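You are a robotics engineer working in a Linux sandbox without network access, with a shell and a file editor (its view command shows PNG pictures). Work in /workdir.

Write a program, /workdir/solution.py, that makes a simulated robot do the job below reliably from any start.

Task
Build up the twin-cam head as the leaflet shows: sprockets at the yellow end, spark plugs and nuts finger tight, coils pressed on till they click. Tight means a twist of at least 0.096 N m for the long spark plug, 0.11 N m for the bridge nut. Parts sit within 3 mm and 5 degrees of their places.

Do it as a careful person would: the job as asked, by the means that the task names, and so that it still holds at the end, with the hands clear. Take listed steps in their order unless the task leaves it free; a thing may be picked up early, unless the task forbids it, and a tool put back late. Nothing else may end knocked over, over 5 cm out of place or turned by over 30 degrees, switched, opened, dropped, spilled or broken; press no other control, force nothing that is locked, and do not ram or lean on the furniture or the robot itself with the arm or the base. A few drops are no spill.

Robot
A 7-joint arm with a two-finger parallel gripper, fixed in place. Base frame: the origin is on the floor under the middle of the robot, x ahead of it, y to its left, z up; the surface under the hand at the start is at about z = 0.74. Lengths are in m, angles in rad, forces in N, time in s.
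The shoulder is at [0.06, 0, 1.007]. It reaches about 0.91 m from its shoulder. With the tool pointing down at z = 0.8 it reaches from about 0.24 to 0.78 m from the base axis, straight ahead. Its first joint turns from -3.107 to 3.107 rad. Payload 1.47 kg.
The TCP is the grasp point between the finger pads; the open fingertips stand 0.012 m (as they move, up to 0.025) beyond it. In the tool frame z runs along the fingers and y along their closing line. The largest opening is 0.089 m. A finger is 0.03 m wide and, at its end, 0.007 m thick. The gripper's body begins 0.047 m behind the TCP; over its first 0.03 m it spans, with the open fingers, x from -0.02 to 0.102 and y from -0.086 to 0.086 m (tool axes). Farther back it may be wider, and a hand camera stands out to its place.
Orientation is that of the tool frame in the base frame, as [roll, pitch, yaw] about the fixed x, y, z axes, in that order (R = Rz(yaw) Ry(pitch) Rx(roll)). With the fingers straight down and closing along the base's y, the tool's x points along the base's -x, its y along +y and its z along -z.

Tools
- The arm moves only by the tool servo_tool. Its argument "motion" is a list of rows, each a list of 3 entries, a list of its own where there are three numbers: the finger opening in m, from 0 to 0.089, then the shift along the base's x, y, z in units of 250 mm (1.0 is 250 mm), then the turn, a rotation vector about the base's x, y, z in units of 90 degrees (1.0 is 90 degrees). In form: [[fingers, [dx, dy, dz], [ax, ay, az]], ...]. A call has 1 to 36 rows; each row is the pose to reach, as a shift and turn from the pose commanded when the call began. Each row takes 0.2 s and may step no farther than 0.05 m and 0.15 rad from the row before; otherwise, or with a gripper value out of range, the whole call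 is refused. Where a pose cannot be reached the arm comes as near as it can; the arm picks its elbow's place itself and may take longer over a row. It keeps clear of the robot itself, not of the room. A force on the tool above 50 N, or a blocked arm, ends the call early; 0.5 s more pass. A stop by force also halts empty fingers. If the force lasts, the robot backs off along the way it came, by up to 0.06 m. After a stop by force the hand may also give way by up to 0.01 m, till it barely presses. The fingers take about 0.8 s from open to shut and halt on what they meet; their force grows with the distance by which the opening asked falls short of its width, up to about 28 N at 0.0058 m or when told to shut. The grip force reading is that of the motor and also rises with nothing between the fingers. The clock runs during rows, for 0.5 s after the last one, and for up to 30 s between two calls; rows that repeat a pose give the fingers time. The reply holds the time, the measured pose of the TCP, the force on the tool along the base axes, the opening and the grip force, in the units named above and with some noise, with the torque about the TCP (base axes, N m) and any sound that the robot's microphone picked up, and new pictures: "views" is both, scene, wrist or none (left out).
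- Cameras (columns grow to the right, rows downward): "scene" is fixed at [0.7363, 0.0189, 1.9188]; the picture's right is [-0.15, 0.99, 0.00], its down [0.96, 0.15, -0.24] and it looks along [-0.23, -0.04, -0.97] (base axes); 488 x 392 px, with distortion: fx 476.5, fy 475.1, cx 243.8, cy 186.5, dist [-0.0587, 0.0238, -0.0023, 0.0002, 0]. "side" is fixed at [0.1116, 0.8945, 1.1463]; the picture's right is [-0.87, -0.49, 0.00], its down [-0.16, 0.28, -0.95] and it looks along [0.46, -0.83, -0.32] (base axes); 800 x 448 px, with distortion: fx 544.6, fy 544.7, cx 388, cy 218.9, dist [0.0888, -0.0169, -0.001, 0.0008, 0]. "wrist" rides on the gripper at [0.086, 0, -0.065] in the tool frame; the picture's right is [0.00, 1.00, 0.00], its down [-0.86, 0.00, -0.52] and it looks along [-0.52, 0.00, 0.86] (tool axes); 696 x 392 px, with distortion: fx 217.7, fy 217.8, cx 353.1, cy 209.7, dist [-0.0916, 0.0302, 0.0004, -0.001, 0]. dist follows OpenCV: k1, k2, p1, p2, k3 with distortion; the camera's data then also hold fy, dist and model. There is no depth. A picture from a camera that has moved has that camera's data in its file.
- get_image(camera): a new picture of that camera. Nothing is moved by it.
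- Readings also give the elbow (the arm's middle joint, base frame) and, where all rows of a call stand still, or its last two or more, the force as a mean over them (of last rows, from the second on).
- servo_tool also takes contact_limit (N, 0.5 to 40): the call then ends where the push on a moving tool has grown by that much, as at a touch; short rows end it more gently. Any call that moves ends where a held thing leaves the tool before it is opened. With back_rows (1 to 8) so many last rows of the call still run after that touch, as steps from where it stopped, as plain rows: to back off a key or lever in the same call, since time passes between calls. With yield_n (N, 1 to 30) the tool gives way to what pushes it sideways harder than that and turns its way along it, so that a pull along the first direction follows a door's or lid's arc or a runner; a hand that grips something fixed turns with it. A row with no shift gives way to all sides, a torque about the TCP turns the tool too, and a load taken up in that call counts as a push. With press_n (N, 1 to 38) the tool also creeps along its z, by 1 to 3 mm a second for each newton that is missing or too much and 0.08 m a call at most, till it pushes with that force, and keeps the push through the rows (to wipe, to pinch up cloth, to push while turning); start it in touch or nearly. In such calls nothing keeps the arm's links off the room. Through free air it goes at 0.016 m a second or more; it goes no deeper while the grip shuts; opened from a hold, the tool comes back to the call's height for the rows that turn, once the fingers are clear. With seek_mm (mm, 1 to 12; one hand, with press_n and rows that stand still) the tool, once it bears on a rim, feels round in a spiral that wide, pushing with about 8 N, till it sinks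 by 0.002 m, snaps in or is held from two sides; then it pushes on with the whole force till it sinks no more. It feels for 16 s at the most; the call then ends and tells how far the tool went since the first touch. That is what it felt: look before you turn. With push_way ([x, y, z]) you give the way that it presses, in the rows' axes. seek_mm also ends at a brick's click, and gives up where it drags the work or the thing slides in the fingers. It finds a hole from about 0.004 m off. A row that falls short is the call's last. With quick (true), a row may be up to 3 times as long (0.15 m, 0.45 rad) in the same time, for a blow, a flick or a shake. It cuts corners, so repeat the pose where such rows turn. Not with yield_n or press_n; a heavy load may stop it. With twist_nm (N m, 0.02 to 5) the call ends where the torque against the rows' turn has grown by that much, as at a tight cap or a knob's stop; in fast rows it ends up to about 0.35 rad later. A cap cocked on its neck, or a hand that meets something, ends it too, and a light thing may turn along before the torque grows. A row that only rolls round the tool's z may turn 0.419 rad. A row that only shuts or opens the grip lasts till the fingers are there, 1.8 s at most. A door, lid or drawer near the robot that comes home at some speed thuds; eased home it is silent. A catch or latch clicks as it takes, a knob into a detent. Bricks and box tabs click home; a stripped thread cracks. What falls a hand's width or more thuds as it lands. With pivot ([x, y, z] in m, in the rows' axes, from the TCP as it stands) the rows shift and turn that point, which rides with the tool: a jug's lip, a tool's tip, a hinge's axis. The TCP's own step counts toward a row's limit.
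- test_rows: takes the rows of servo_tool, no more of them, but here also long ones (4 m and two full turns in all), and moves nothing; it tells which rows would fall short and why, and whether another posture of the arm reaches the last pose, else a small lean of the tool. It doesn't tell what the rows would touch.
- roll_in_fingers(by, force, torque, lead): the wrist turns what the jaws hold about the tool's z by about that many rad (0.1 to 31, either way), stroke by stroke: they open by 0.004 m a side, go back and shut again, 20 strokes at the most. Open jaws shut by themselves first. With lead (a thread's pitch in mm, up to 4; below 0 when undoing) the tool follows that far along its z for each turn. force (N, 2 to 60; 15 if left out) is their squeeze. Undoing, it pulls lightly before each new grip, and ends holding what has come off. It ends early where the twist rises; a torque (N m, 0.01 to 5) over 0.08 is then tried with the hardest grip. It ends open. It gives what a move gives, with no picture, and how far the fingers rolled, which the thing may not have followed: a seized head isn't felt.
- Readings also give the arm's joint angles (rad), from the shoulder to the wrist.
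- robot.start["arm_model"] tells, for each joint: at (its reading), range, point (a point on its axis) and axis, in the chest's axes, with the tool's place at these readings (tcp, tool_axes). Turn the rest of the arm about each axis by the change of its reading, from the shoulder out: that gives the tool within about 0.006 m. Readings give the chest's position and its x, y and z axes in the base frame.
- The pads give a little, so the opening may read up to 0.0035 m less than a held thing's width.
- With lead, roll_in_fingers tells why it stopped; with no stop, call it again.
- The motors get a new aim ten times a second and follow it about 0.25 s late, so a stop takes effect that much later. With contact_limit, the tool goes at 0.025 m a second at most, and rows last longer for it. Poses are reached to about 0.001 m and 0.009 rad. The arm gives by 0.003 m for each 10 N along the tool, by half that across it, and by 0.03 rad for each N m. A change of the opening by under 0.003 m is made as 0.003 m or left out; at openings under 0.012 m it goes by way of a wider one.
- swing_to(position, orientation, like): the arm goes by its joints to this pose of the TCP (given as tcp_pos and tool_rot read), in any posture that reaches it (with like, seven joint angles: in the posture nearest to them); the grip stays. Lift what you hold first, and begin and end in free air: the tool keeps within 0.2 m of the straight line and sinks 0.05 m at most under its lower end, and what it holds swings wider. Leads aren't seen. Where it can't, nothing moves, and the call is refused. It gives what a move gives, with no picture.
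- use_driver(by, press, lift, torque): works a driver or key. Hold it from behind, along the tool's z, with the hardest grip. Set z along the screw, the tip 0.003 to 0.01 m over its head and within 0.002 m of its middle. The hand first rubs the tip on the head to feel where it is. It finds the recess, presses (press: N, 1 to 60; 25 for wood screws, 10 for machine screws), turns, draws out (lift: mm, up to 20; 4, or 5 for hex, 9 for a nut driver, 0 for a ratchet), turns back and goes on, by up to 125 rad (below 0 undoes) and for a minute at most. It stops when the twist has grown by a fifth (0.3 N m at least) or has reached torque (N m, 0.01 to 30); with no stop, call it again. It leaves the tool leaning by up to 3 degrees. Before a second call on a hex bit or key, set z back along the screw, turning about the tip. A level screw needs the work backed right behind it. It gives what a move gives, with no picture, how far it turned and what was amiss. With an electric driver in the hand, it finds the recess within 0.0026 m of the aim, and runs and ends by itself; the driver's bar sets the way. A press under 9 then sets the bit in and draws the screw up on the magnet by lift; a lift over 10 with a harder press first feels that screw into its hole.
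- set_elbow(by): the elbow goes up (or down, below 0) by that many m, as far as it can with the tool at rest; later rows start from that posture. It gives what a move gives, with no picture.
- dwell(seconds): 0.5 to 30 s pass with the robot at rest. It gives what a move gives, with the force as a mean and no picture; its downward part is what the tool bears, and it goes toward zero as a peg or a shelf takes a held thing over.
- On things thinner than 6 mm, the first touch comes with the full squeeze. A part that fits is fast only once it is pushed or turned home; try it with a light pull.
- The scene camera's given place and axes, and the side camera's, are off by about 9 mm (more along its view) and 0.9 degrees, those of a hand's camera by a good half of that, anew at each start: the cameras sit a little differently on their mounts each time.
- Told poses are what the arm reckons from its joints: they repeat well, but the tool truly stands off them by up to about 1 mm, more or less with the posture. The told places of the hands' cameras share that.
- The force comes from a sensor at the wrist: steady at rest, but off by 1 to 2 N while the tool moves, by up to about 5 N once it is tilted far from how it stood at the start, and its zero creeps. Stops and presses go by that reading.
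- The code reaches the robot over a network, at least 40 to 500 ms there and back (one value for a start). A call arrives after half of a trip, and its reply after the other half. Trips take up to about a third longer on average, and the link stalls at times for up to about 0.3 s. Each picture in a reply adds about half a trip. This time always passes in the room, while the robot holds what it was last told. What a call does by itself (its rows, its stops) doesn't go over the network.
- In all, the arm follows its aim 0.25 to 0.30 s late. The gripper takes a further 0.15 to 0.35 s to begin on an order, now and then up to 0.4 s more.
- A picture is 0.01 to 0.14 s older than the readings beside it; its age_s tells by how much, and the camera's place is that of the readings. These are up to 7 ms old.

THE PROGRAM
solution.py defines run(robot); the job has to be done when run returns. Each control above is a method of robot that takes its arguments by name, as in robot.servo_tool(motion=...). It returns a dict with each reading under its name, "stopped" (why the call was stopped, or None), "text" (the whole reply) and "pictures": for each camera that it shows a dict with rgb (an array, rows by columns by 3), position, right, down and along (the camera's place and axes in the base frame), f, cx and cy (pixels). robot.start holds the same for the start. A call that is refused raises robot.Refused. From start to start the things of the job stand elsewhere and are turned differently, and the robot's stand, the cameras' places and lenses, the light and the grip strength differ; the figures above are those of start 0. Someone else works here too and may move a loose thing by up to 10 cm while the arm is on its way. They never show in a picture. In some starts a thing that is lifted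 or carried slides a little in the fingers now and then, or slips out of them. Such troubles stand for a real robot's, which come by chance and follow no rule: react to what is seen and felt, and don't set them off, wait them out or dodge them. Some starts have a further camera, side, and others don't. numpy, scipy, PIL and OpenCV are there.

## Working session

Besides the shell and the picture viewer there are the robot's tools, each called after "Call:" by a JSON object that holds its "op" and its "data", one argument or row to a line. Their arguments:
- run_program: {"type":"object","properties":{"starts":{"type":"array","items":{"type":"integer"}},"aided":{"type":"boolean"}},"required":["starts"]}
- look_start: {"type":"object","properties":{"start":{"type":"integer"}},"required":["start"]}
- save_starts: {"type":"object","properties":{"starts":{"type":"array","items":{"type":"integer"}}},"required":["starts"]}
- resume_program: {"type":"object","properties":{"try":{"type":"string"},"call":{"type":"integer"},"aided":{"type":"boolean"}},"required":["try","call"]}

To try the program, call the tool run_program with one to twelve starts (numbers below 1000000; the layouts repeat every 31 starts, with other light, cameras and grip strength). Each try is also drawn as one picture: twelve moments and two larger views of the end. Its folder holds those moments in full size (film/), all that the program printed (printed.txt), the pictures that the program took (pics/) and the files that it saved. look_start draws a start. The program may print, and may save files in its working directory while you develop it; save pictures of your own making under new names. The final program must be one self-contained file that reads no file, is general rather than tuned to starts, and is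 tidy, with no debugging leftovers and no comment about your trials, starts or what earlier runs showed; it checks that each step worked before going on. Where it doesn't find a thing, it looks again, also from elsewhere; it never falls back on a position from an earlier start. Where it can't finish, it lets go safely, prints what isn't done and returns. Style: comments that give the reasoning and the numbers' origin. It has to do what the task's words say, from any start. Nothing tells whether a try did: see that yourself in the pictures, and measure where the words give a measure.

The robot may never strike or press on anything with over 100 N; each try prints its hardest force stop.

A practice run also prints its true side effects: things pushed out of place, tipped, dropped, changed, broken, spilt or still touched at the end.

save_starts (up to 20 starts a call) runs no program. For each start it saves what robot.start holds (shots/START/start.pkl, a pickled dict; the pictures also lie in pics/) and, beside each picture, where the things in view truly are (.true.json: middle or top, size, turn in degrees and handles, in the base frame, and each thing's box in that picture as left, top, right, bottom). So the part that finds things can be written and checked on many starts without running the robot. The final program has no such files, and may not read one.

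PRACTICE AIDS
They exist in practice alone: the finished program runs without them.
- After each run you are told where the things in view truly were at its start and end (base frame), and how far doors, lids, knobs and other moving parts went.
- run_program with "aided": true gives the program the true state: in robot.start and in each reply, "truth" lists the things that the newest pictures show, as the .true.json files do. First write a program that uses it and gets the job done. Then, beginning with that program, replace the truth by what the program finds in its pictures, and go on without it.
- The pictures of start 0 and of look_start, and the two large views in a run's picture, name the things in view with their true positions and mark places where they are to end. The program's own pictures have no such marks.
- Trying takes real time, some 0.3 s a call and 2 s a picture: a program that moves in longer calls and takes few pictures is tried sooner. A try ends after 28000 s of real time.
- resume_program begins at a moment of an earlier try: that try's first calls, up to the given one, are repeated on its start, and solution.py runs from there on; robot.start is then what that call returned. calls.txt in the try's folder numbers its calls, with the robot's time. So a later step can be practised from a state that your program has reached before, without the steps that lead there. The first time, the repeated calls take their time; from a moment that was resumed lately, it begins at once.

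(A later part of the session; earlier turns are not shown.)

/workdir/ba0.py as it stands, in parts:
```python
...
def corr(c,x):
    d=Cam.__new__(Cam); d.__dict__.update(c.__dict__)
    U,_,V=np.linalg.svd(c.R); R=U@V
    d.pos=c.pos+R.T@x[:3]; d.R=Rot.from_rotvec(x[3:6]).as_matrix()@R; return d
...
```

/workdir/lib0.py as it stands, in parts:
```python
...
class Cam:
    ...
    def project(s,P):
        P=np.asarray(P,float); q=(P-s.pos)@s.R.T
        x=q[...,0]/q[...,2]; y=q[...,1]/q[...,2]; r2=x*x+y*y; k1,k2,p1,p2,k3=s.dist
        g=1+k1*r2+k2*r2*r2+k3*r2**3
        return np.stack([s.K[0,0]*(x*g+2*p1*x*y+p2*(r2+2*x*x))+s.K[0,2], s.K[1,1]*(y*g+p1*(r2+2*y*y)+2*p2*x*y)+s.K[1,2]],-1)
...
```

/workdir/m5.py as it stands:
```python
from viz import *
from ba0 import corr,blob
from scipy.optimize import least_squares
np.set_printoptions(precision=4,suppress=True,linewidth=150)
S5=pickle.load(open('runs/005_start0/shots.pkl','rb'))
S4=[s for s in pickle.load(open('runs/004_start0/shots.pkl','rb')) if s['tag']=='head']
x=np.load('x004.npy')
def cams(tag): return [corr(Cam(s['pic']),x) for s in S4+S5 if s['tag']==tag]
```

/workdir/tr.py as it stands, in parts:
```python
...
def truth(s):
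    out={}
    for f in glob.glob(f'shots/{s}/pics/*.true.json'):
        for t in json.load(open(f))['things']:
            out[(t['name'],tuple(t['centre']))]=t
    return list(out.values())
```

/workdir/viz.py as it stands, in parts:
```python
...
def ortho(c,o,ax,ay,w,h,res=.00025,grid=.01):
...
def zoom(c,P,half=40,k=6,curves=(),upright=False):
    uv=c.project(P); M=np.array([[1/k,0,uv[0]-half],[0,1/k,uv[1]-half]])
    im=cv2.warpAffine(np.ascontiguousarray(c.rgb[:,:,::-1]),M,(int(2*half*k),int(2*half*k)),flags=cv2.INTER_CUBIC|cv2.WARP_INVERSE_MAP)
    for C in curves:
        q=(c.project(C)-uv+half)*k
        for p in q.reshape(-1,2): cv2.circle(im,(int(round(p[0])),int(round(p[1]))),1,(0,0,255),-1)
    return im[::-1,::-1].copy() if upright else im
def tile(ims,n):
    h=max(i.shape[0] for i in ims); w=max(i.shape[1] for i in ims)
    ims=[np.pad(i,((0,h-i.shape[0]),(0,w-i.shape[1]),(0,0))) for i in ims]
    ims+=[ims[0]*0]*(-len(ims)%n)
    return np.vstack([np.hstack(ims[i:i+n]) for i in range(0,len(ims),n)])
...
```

View /workdir/v/a.png

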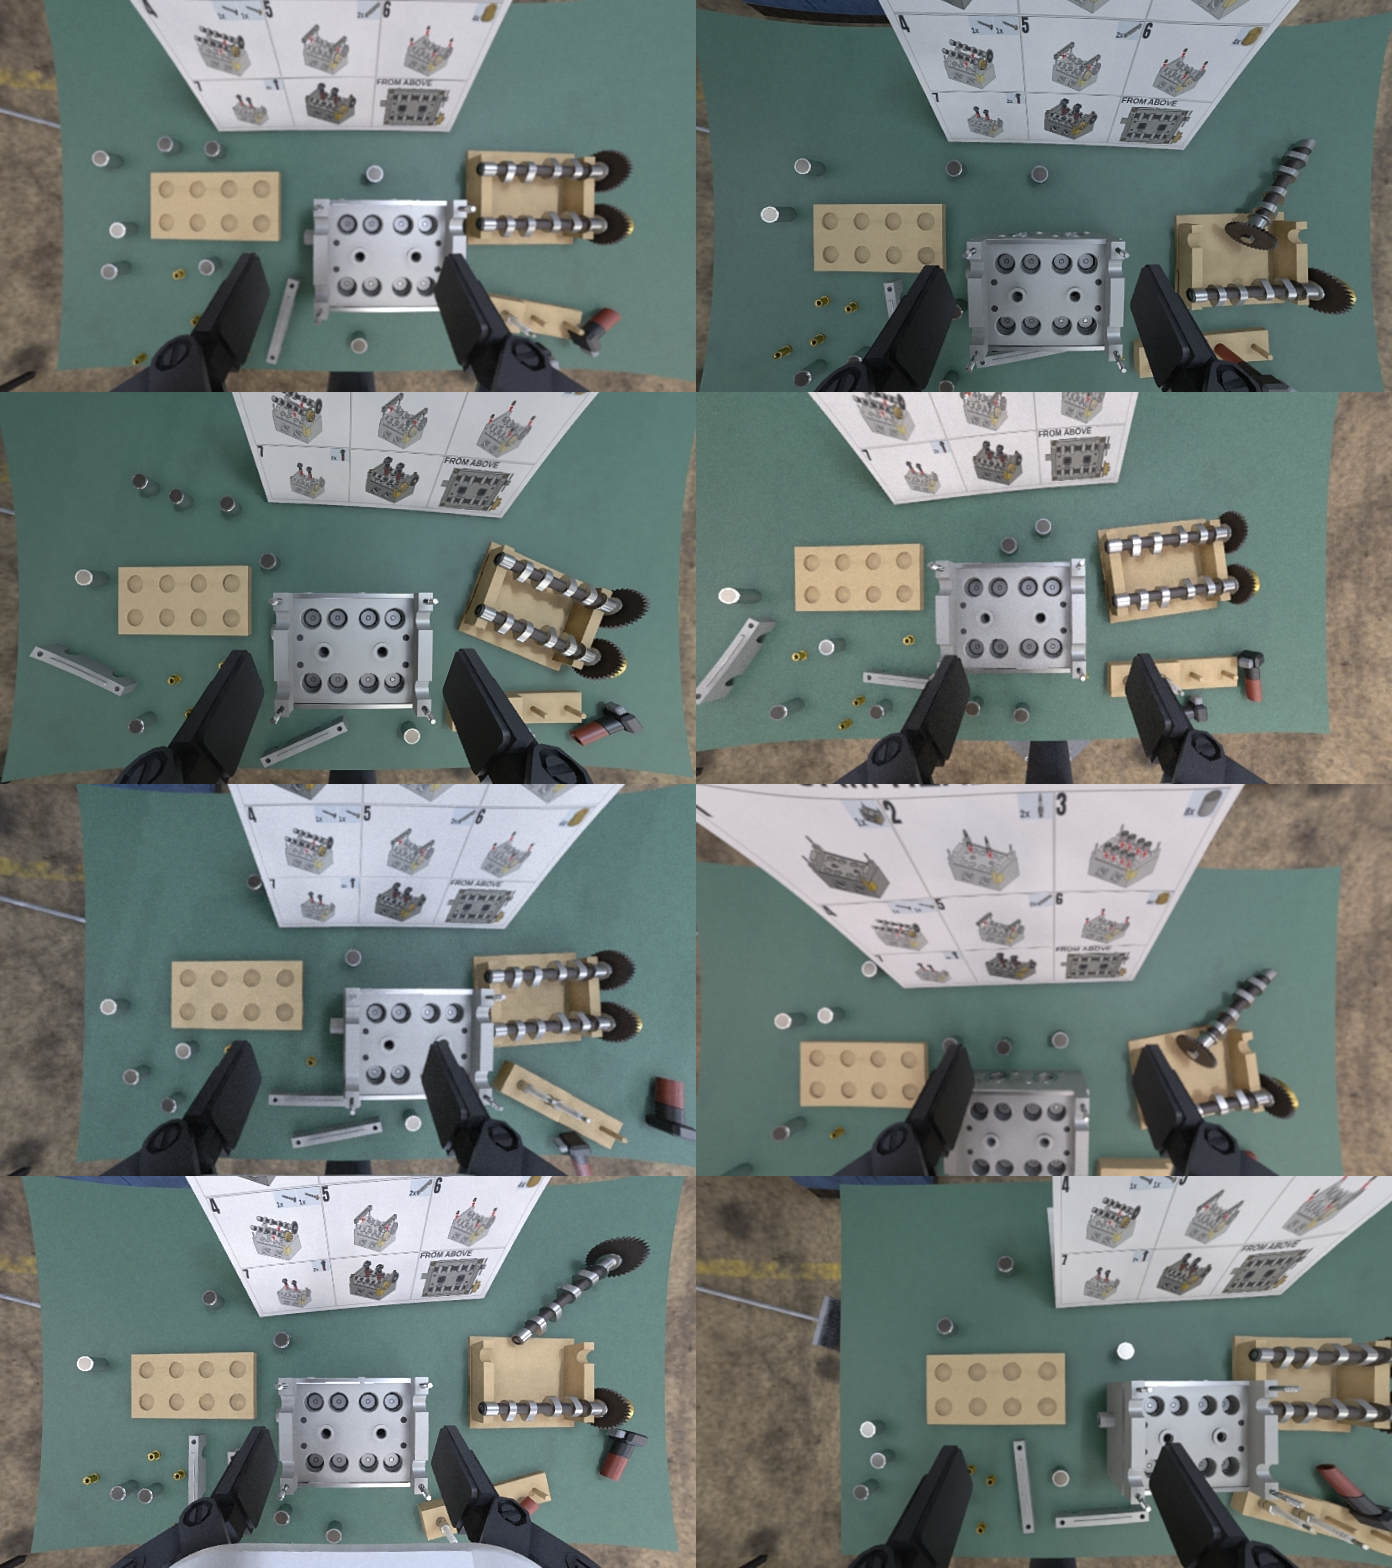

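View /workdir/v/b.png

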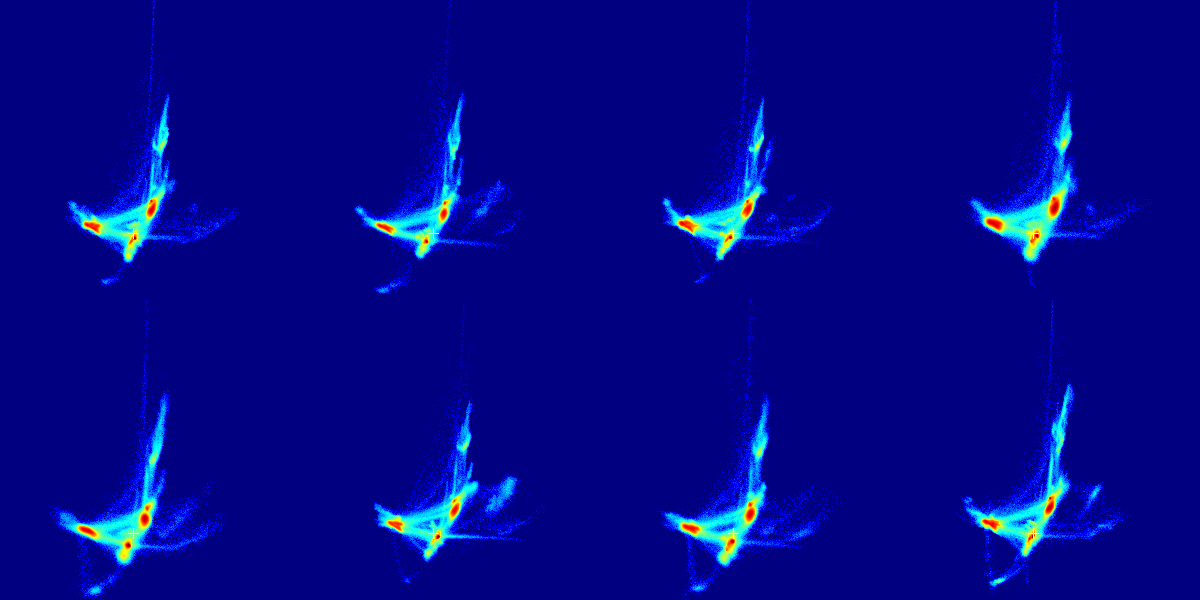

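```bash
cd /workdir && python3 -c "
from viz import *
np.set_printoptions(precision=4,suppress=True,linewidth=170)
ims=[]
for s in range(21):
    st=pickle.load(open(f'shots/{s}/start.pkl','rb')); w=st['pictures']['wrist']; R=rpy(st['tool_rot'])
    print(s,R.T@(np.array(w['position'])-st['tcp_pos']),R.T@w['along'],R.T@w['right'],w['cx'],w['cy'],w['dist'][:2])
    ims.append(cv2.resize(w['rgb'][200:,148:548,::-1],None,fx=.8,fy=.8,interpolation=cv2.INTER_AREA)); cv2.putText(ims[-1],str(s),(5,20),0,.7,(0,255,255),2)
cv2.imwrite('v/a.png',tile(ims,4))
"
```

```text
0 [ 0.0864  0.0003 -0.0651] [-0.5168 -0.0007  0.856 ] [-0.0002  1.      0.0007] 353.1 209.7 [-0.0916  0.0302]
1 [ 0.0864  0.0006 -0.0648] [-0.5181  0.0002  0.8554] [0.0011 1.     0.0003] 353.1 209.7 [-0.0916  0.0302]
2 [ 0.0865  0.0006 -0.0646] [-0.5188 -0.0004  0.8549] [-0.0025  1.     -0.0012] 353.1 209.7 [-0.0916  0.0302]
3 [ 0.0865  0.0003 -0.0647] [-0.5177  0.0027  0.8556] [ 0.0022  1.     -0.0018] 353.1 209.7 [-0.0916  0.0302]
4 [ 0.0867  0.0005 -0.0648] [-0.517   0.0014  0.8559] [ 0.0025  1.     -0.0002] 353.1 209.7 [-0.0916  0.0302]
5 [ 0.0863  0.0006 -0.0647] [-0.5172  0.0011  0.8559] [0.0031 1.     0.0006] 353.1 209.7 [-0.0916  0.0302]
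6 [ 0.0864  0.0007 -0.0647] [-0.517   0.001   0.8561] [-0.0001  1.     -0.0012] 353.1 209.7 [-0.0916  0.0302]
7 [ 0.0866  0.0004 -0.0647] [-0.5172 -0.0003  0.8558] [0.0003 1.     0.0006] 353.1 209.7 [-0.0916  0.0302]
8 [ 0.0865  0.0006 -0.0649] [-0.5176 -0.0016  0.8556] [-0.0011  1.      0.0012] 353.1 209.7 [-0.0916  0.0302]
9 [ 0.0865  0.0004 -0.0647] [-0.5173 -0.0018  0.8558] [-0.0022  1.      0.0008] 353.1 209.7 [-0.0916  0.0302]
10 [ 0.0865  0.0003 -0.0647] [-0.5178 -0.0004  0.8556] [-0.0004  1.      0.0003] 353.1 209.7 [-0.0916  0.0302]
11 [ 0.0866  0.0003 -0.065 ] [-0.5167 -0.      0.8561] [0.0013 1.     0.0008] 353.1 209.7 [-0.0916  0.0302]
12 [ 0.0863  0.0004 -0.065 ] [-0.5169  0.0013  0.8561] [ 0.0005  1.     -0.0013] 353.1 209.7 [-0.0916  0.0302]
13 [ 0.0843  0.0003 -0.0618] [-0.5181  0.0014  0.8553] [ 0.0016  1.     -0.0006] 353.1 209.7 [-0.0916  0.0302]
14 [ 0.0866  0.0003 -0.0647] [-0.5179  0.0015  0.8553] [ 0.0003  1.     -0.0016] 353.1 209.7 [-0.0916  0.0302]
15 [ 0.0866  0.0006 -0.065 ] [-0.5156 -0.003   0.8568] [-0.0034  1.      0.0015] 353.1 209.7 [-0.0916  0.0302]
16 [ 0.0865  0.0006 -0.0651] [-0.5178  0.      0.8555] [-0.      1.     -0.0001] 353.1 209.7 [-0.0916  0.0302]
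17 [ 0.0866  0.0004 -0.065 ] [-0.5177  0.0002  0.8556] [ 0.0004  1.     -0.    ] 353.1 209.7 [-0.0916  0.0302]
18 [ 0.0836  0.0002 -0.06  ] [-0.5163  0.001   0.8564] [ 0.0006  1.     -0.0008] 353.1 209.7 [-0.0916  0.0302]
19 [ 0.0864  0.0005 -0.0648] [-0.5179 -0.001   0.8554] [-0.0003  1.      0.0009] 353.1 209.7 [-0.0916  0.0302]
20 [ 0.0863  0.0005 -0.0652] [-0.5177 -0.0006  0.8556] [0.0001 1.     0.0008] 353.1 209.7 [-0.0916  0.0302]
```

View /workdir/v/a.png

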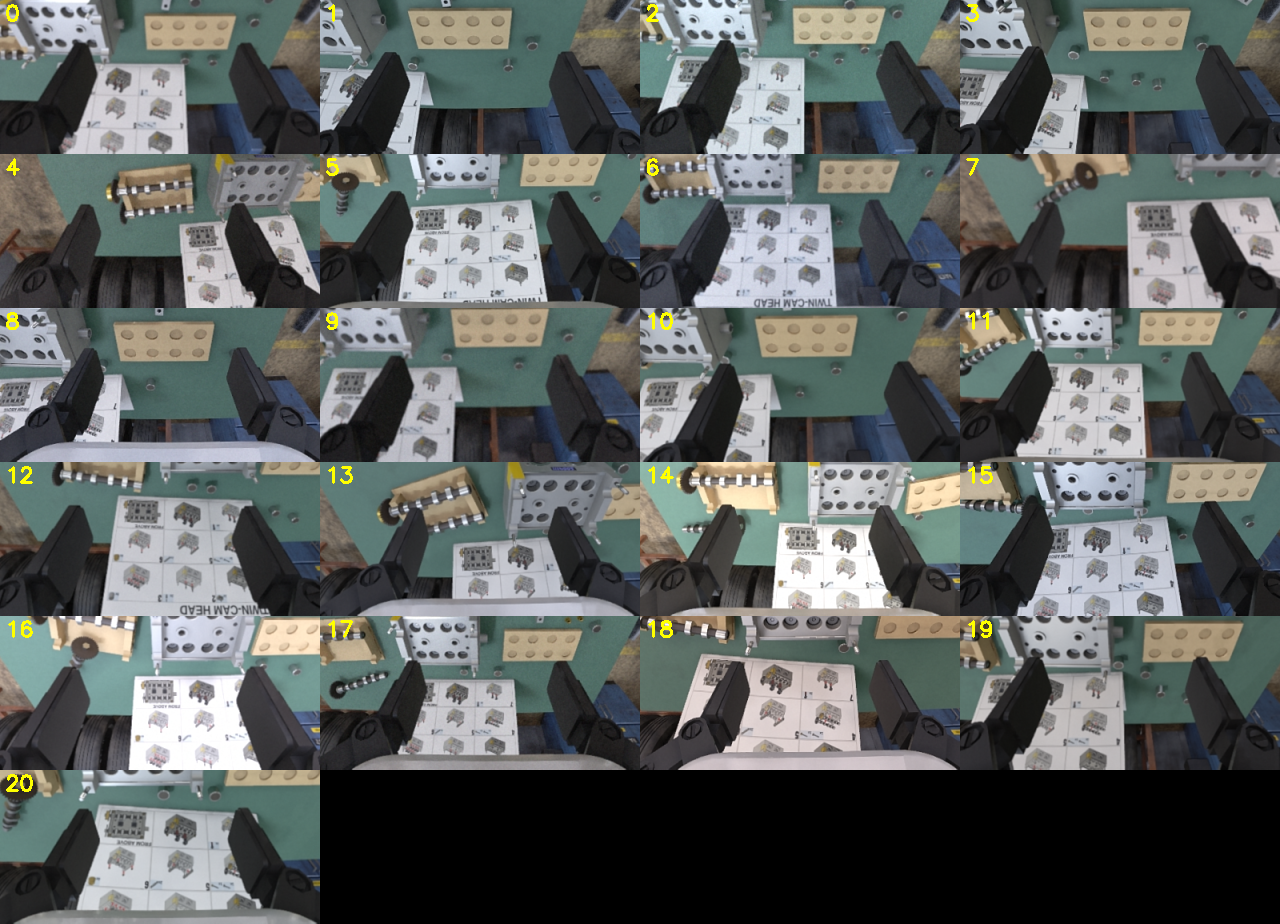

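```bash
cd /workdir && python3 -c "
from m5 import *
ims=[]
for tag,P,h in (('tappet',[.533,.255,.76],35),('nut',[.3476,.4026,.745],25),('plug',[.461,-.213,.795],60),('coil',[.362,-.318,.754],80),('coil2',[.418,-.45,.762],80),('bridge',[.476,.196,.76],100),('cam',[.614,-.31,.783],130)):
    C=cams(tag); print(tag,len(C))
    for c in C[:4]:
        if tag=='tappet': 
            from tr import truth
            P=min([t['centre'] for t in truth(0) if 'tapp' in t['name']],key=lambda p:np.linalg.norm(c.project(p)-[353,209]))
        ims.append(zoom(c,P,h,160/h)[:319,:319])
cv2.imwrite('v/a.png',tile(ims,5))
"
```

```text
tappet 3
nut 3
plug 4
coil 4
coil2 3
bridge 3
cam 8
```

View /workdir/v/a.png

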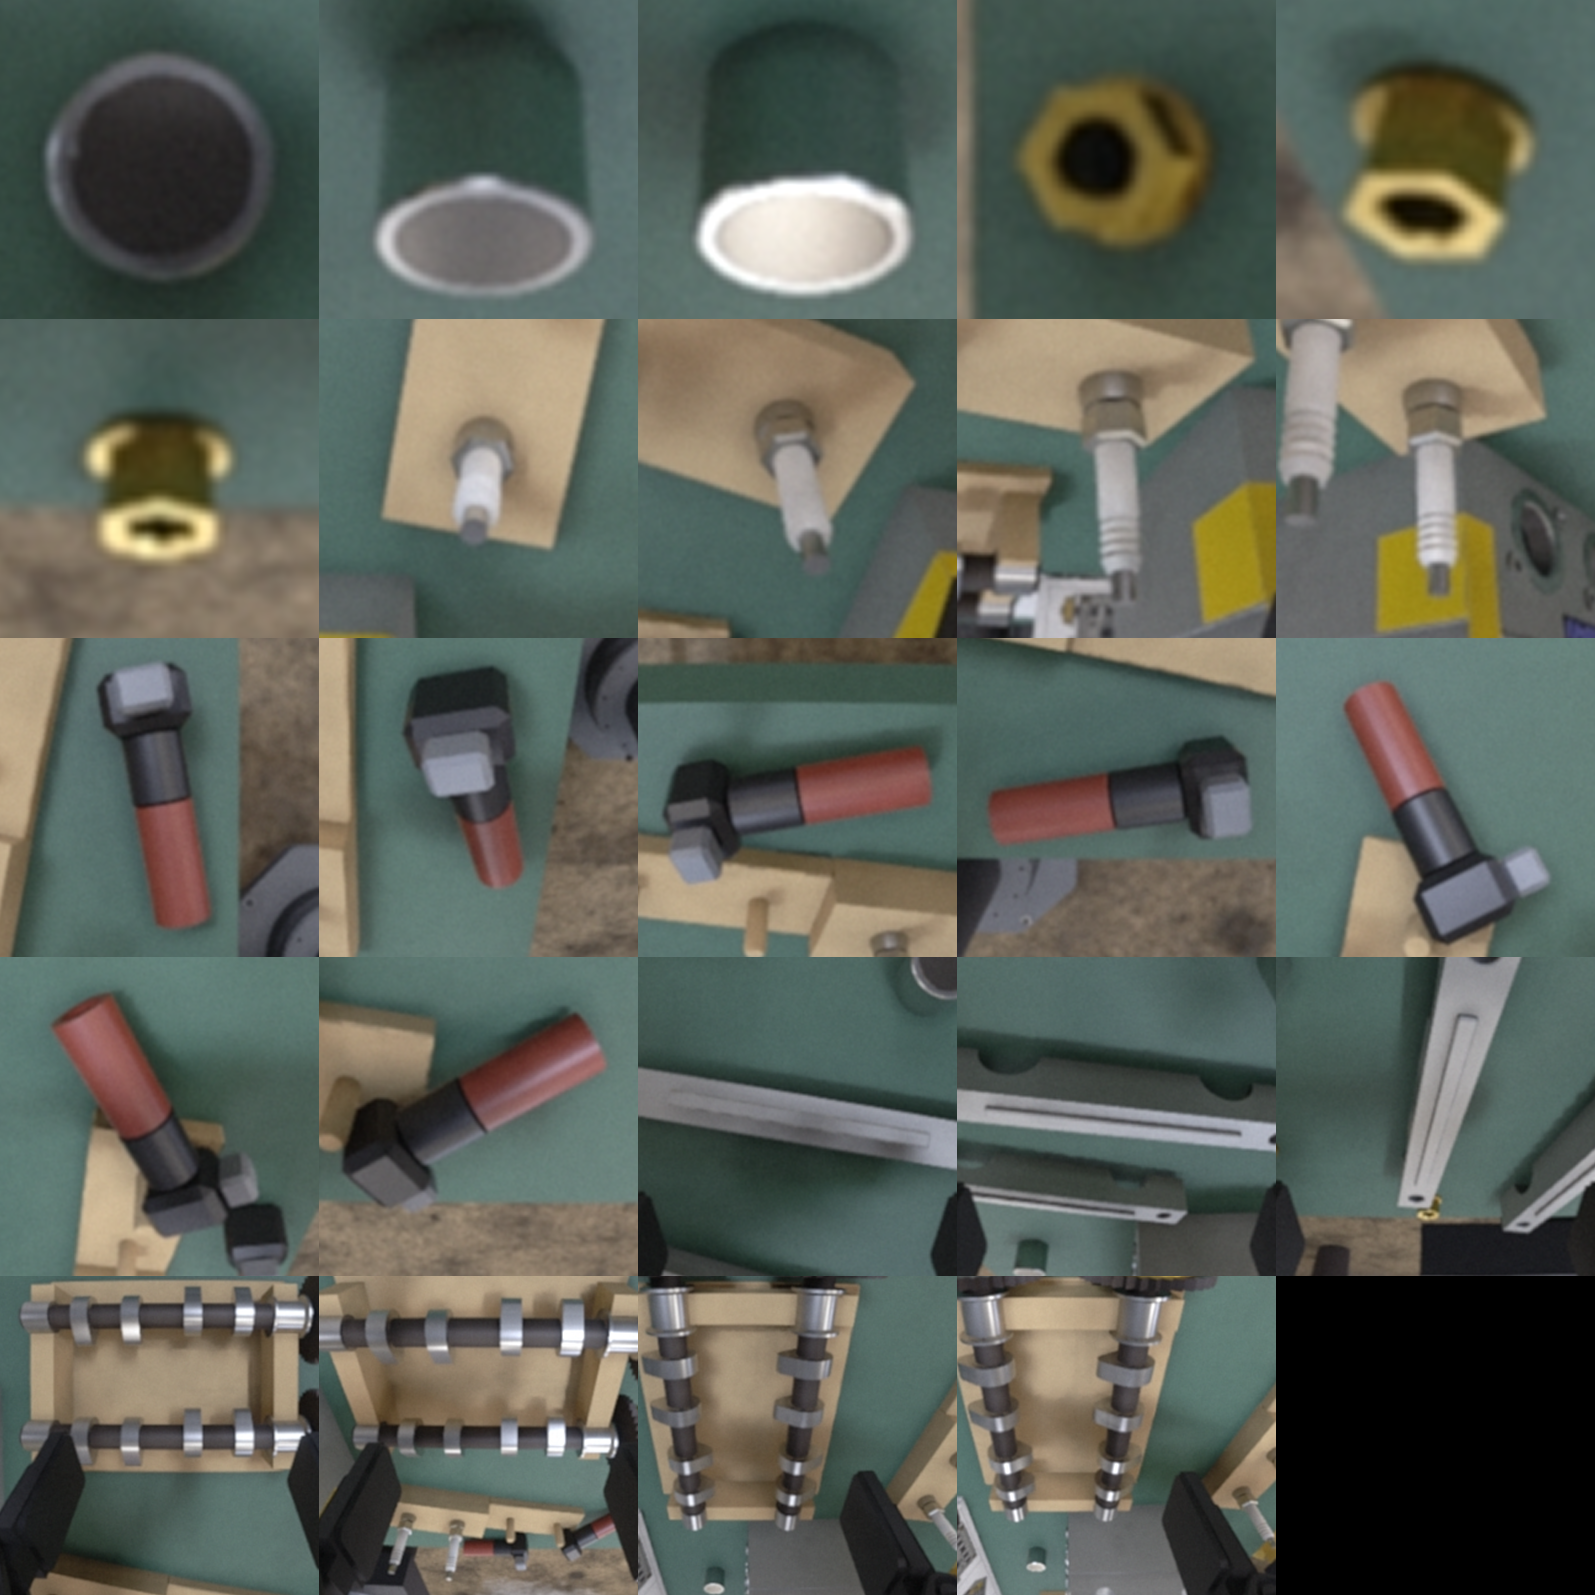

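```bash
cd /workdir && python3 -c "
from m5 import *
S=[corr(Cam(s['pic']),x) for s in pickle.load(open('runs/012_start0/shots.pkl','rb'))]
a=np.radians(-101); ax=np.array([np.cos(a),np.sin(a),0]); ay=np.cross([0,0,1],ax); o=np.array([.4555,-.2425,0])+ax*.05
ims=[]
for c,z in ((S[6],.764),(S[6],.752),(cams('cam')[1],.764),(cams('cam')[1],.752),(cams('plug')[2],.764),(cams('coil')[2],.752)):
    ims.append(ortho(c,o+[0,0,z],ax,ay,.28,.09,.0004))
o=np.array([.659,-.312,0]); ax=np.array([0,-1.,0]); ay=np.cross([0,0,1],ax)
for c,z in ((cams('cam')[0],.783),(cams('cam')[0],.75),(cams('cam')[2],.783),(cams('cam')[2],.75)):
    ims.append(ortho(c,o+[0,0,z],ax,ay,.28,.18,.0004))
cv2.imwrite('v/a.png',np.vstack([tile(ims[:6],2),tile(ims[6:],2)]))
"
```

```text
(no output)
```

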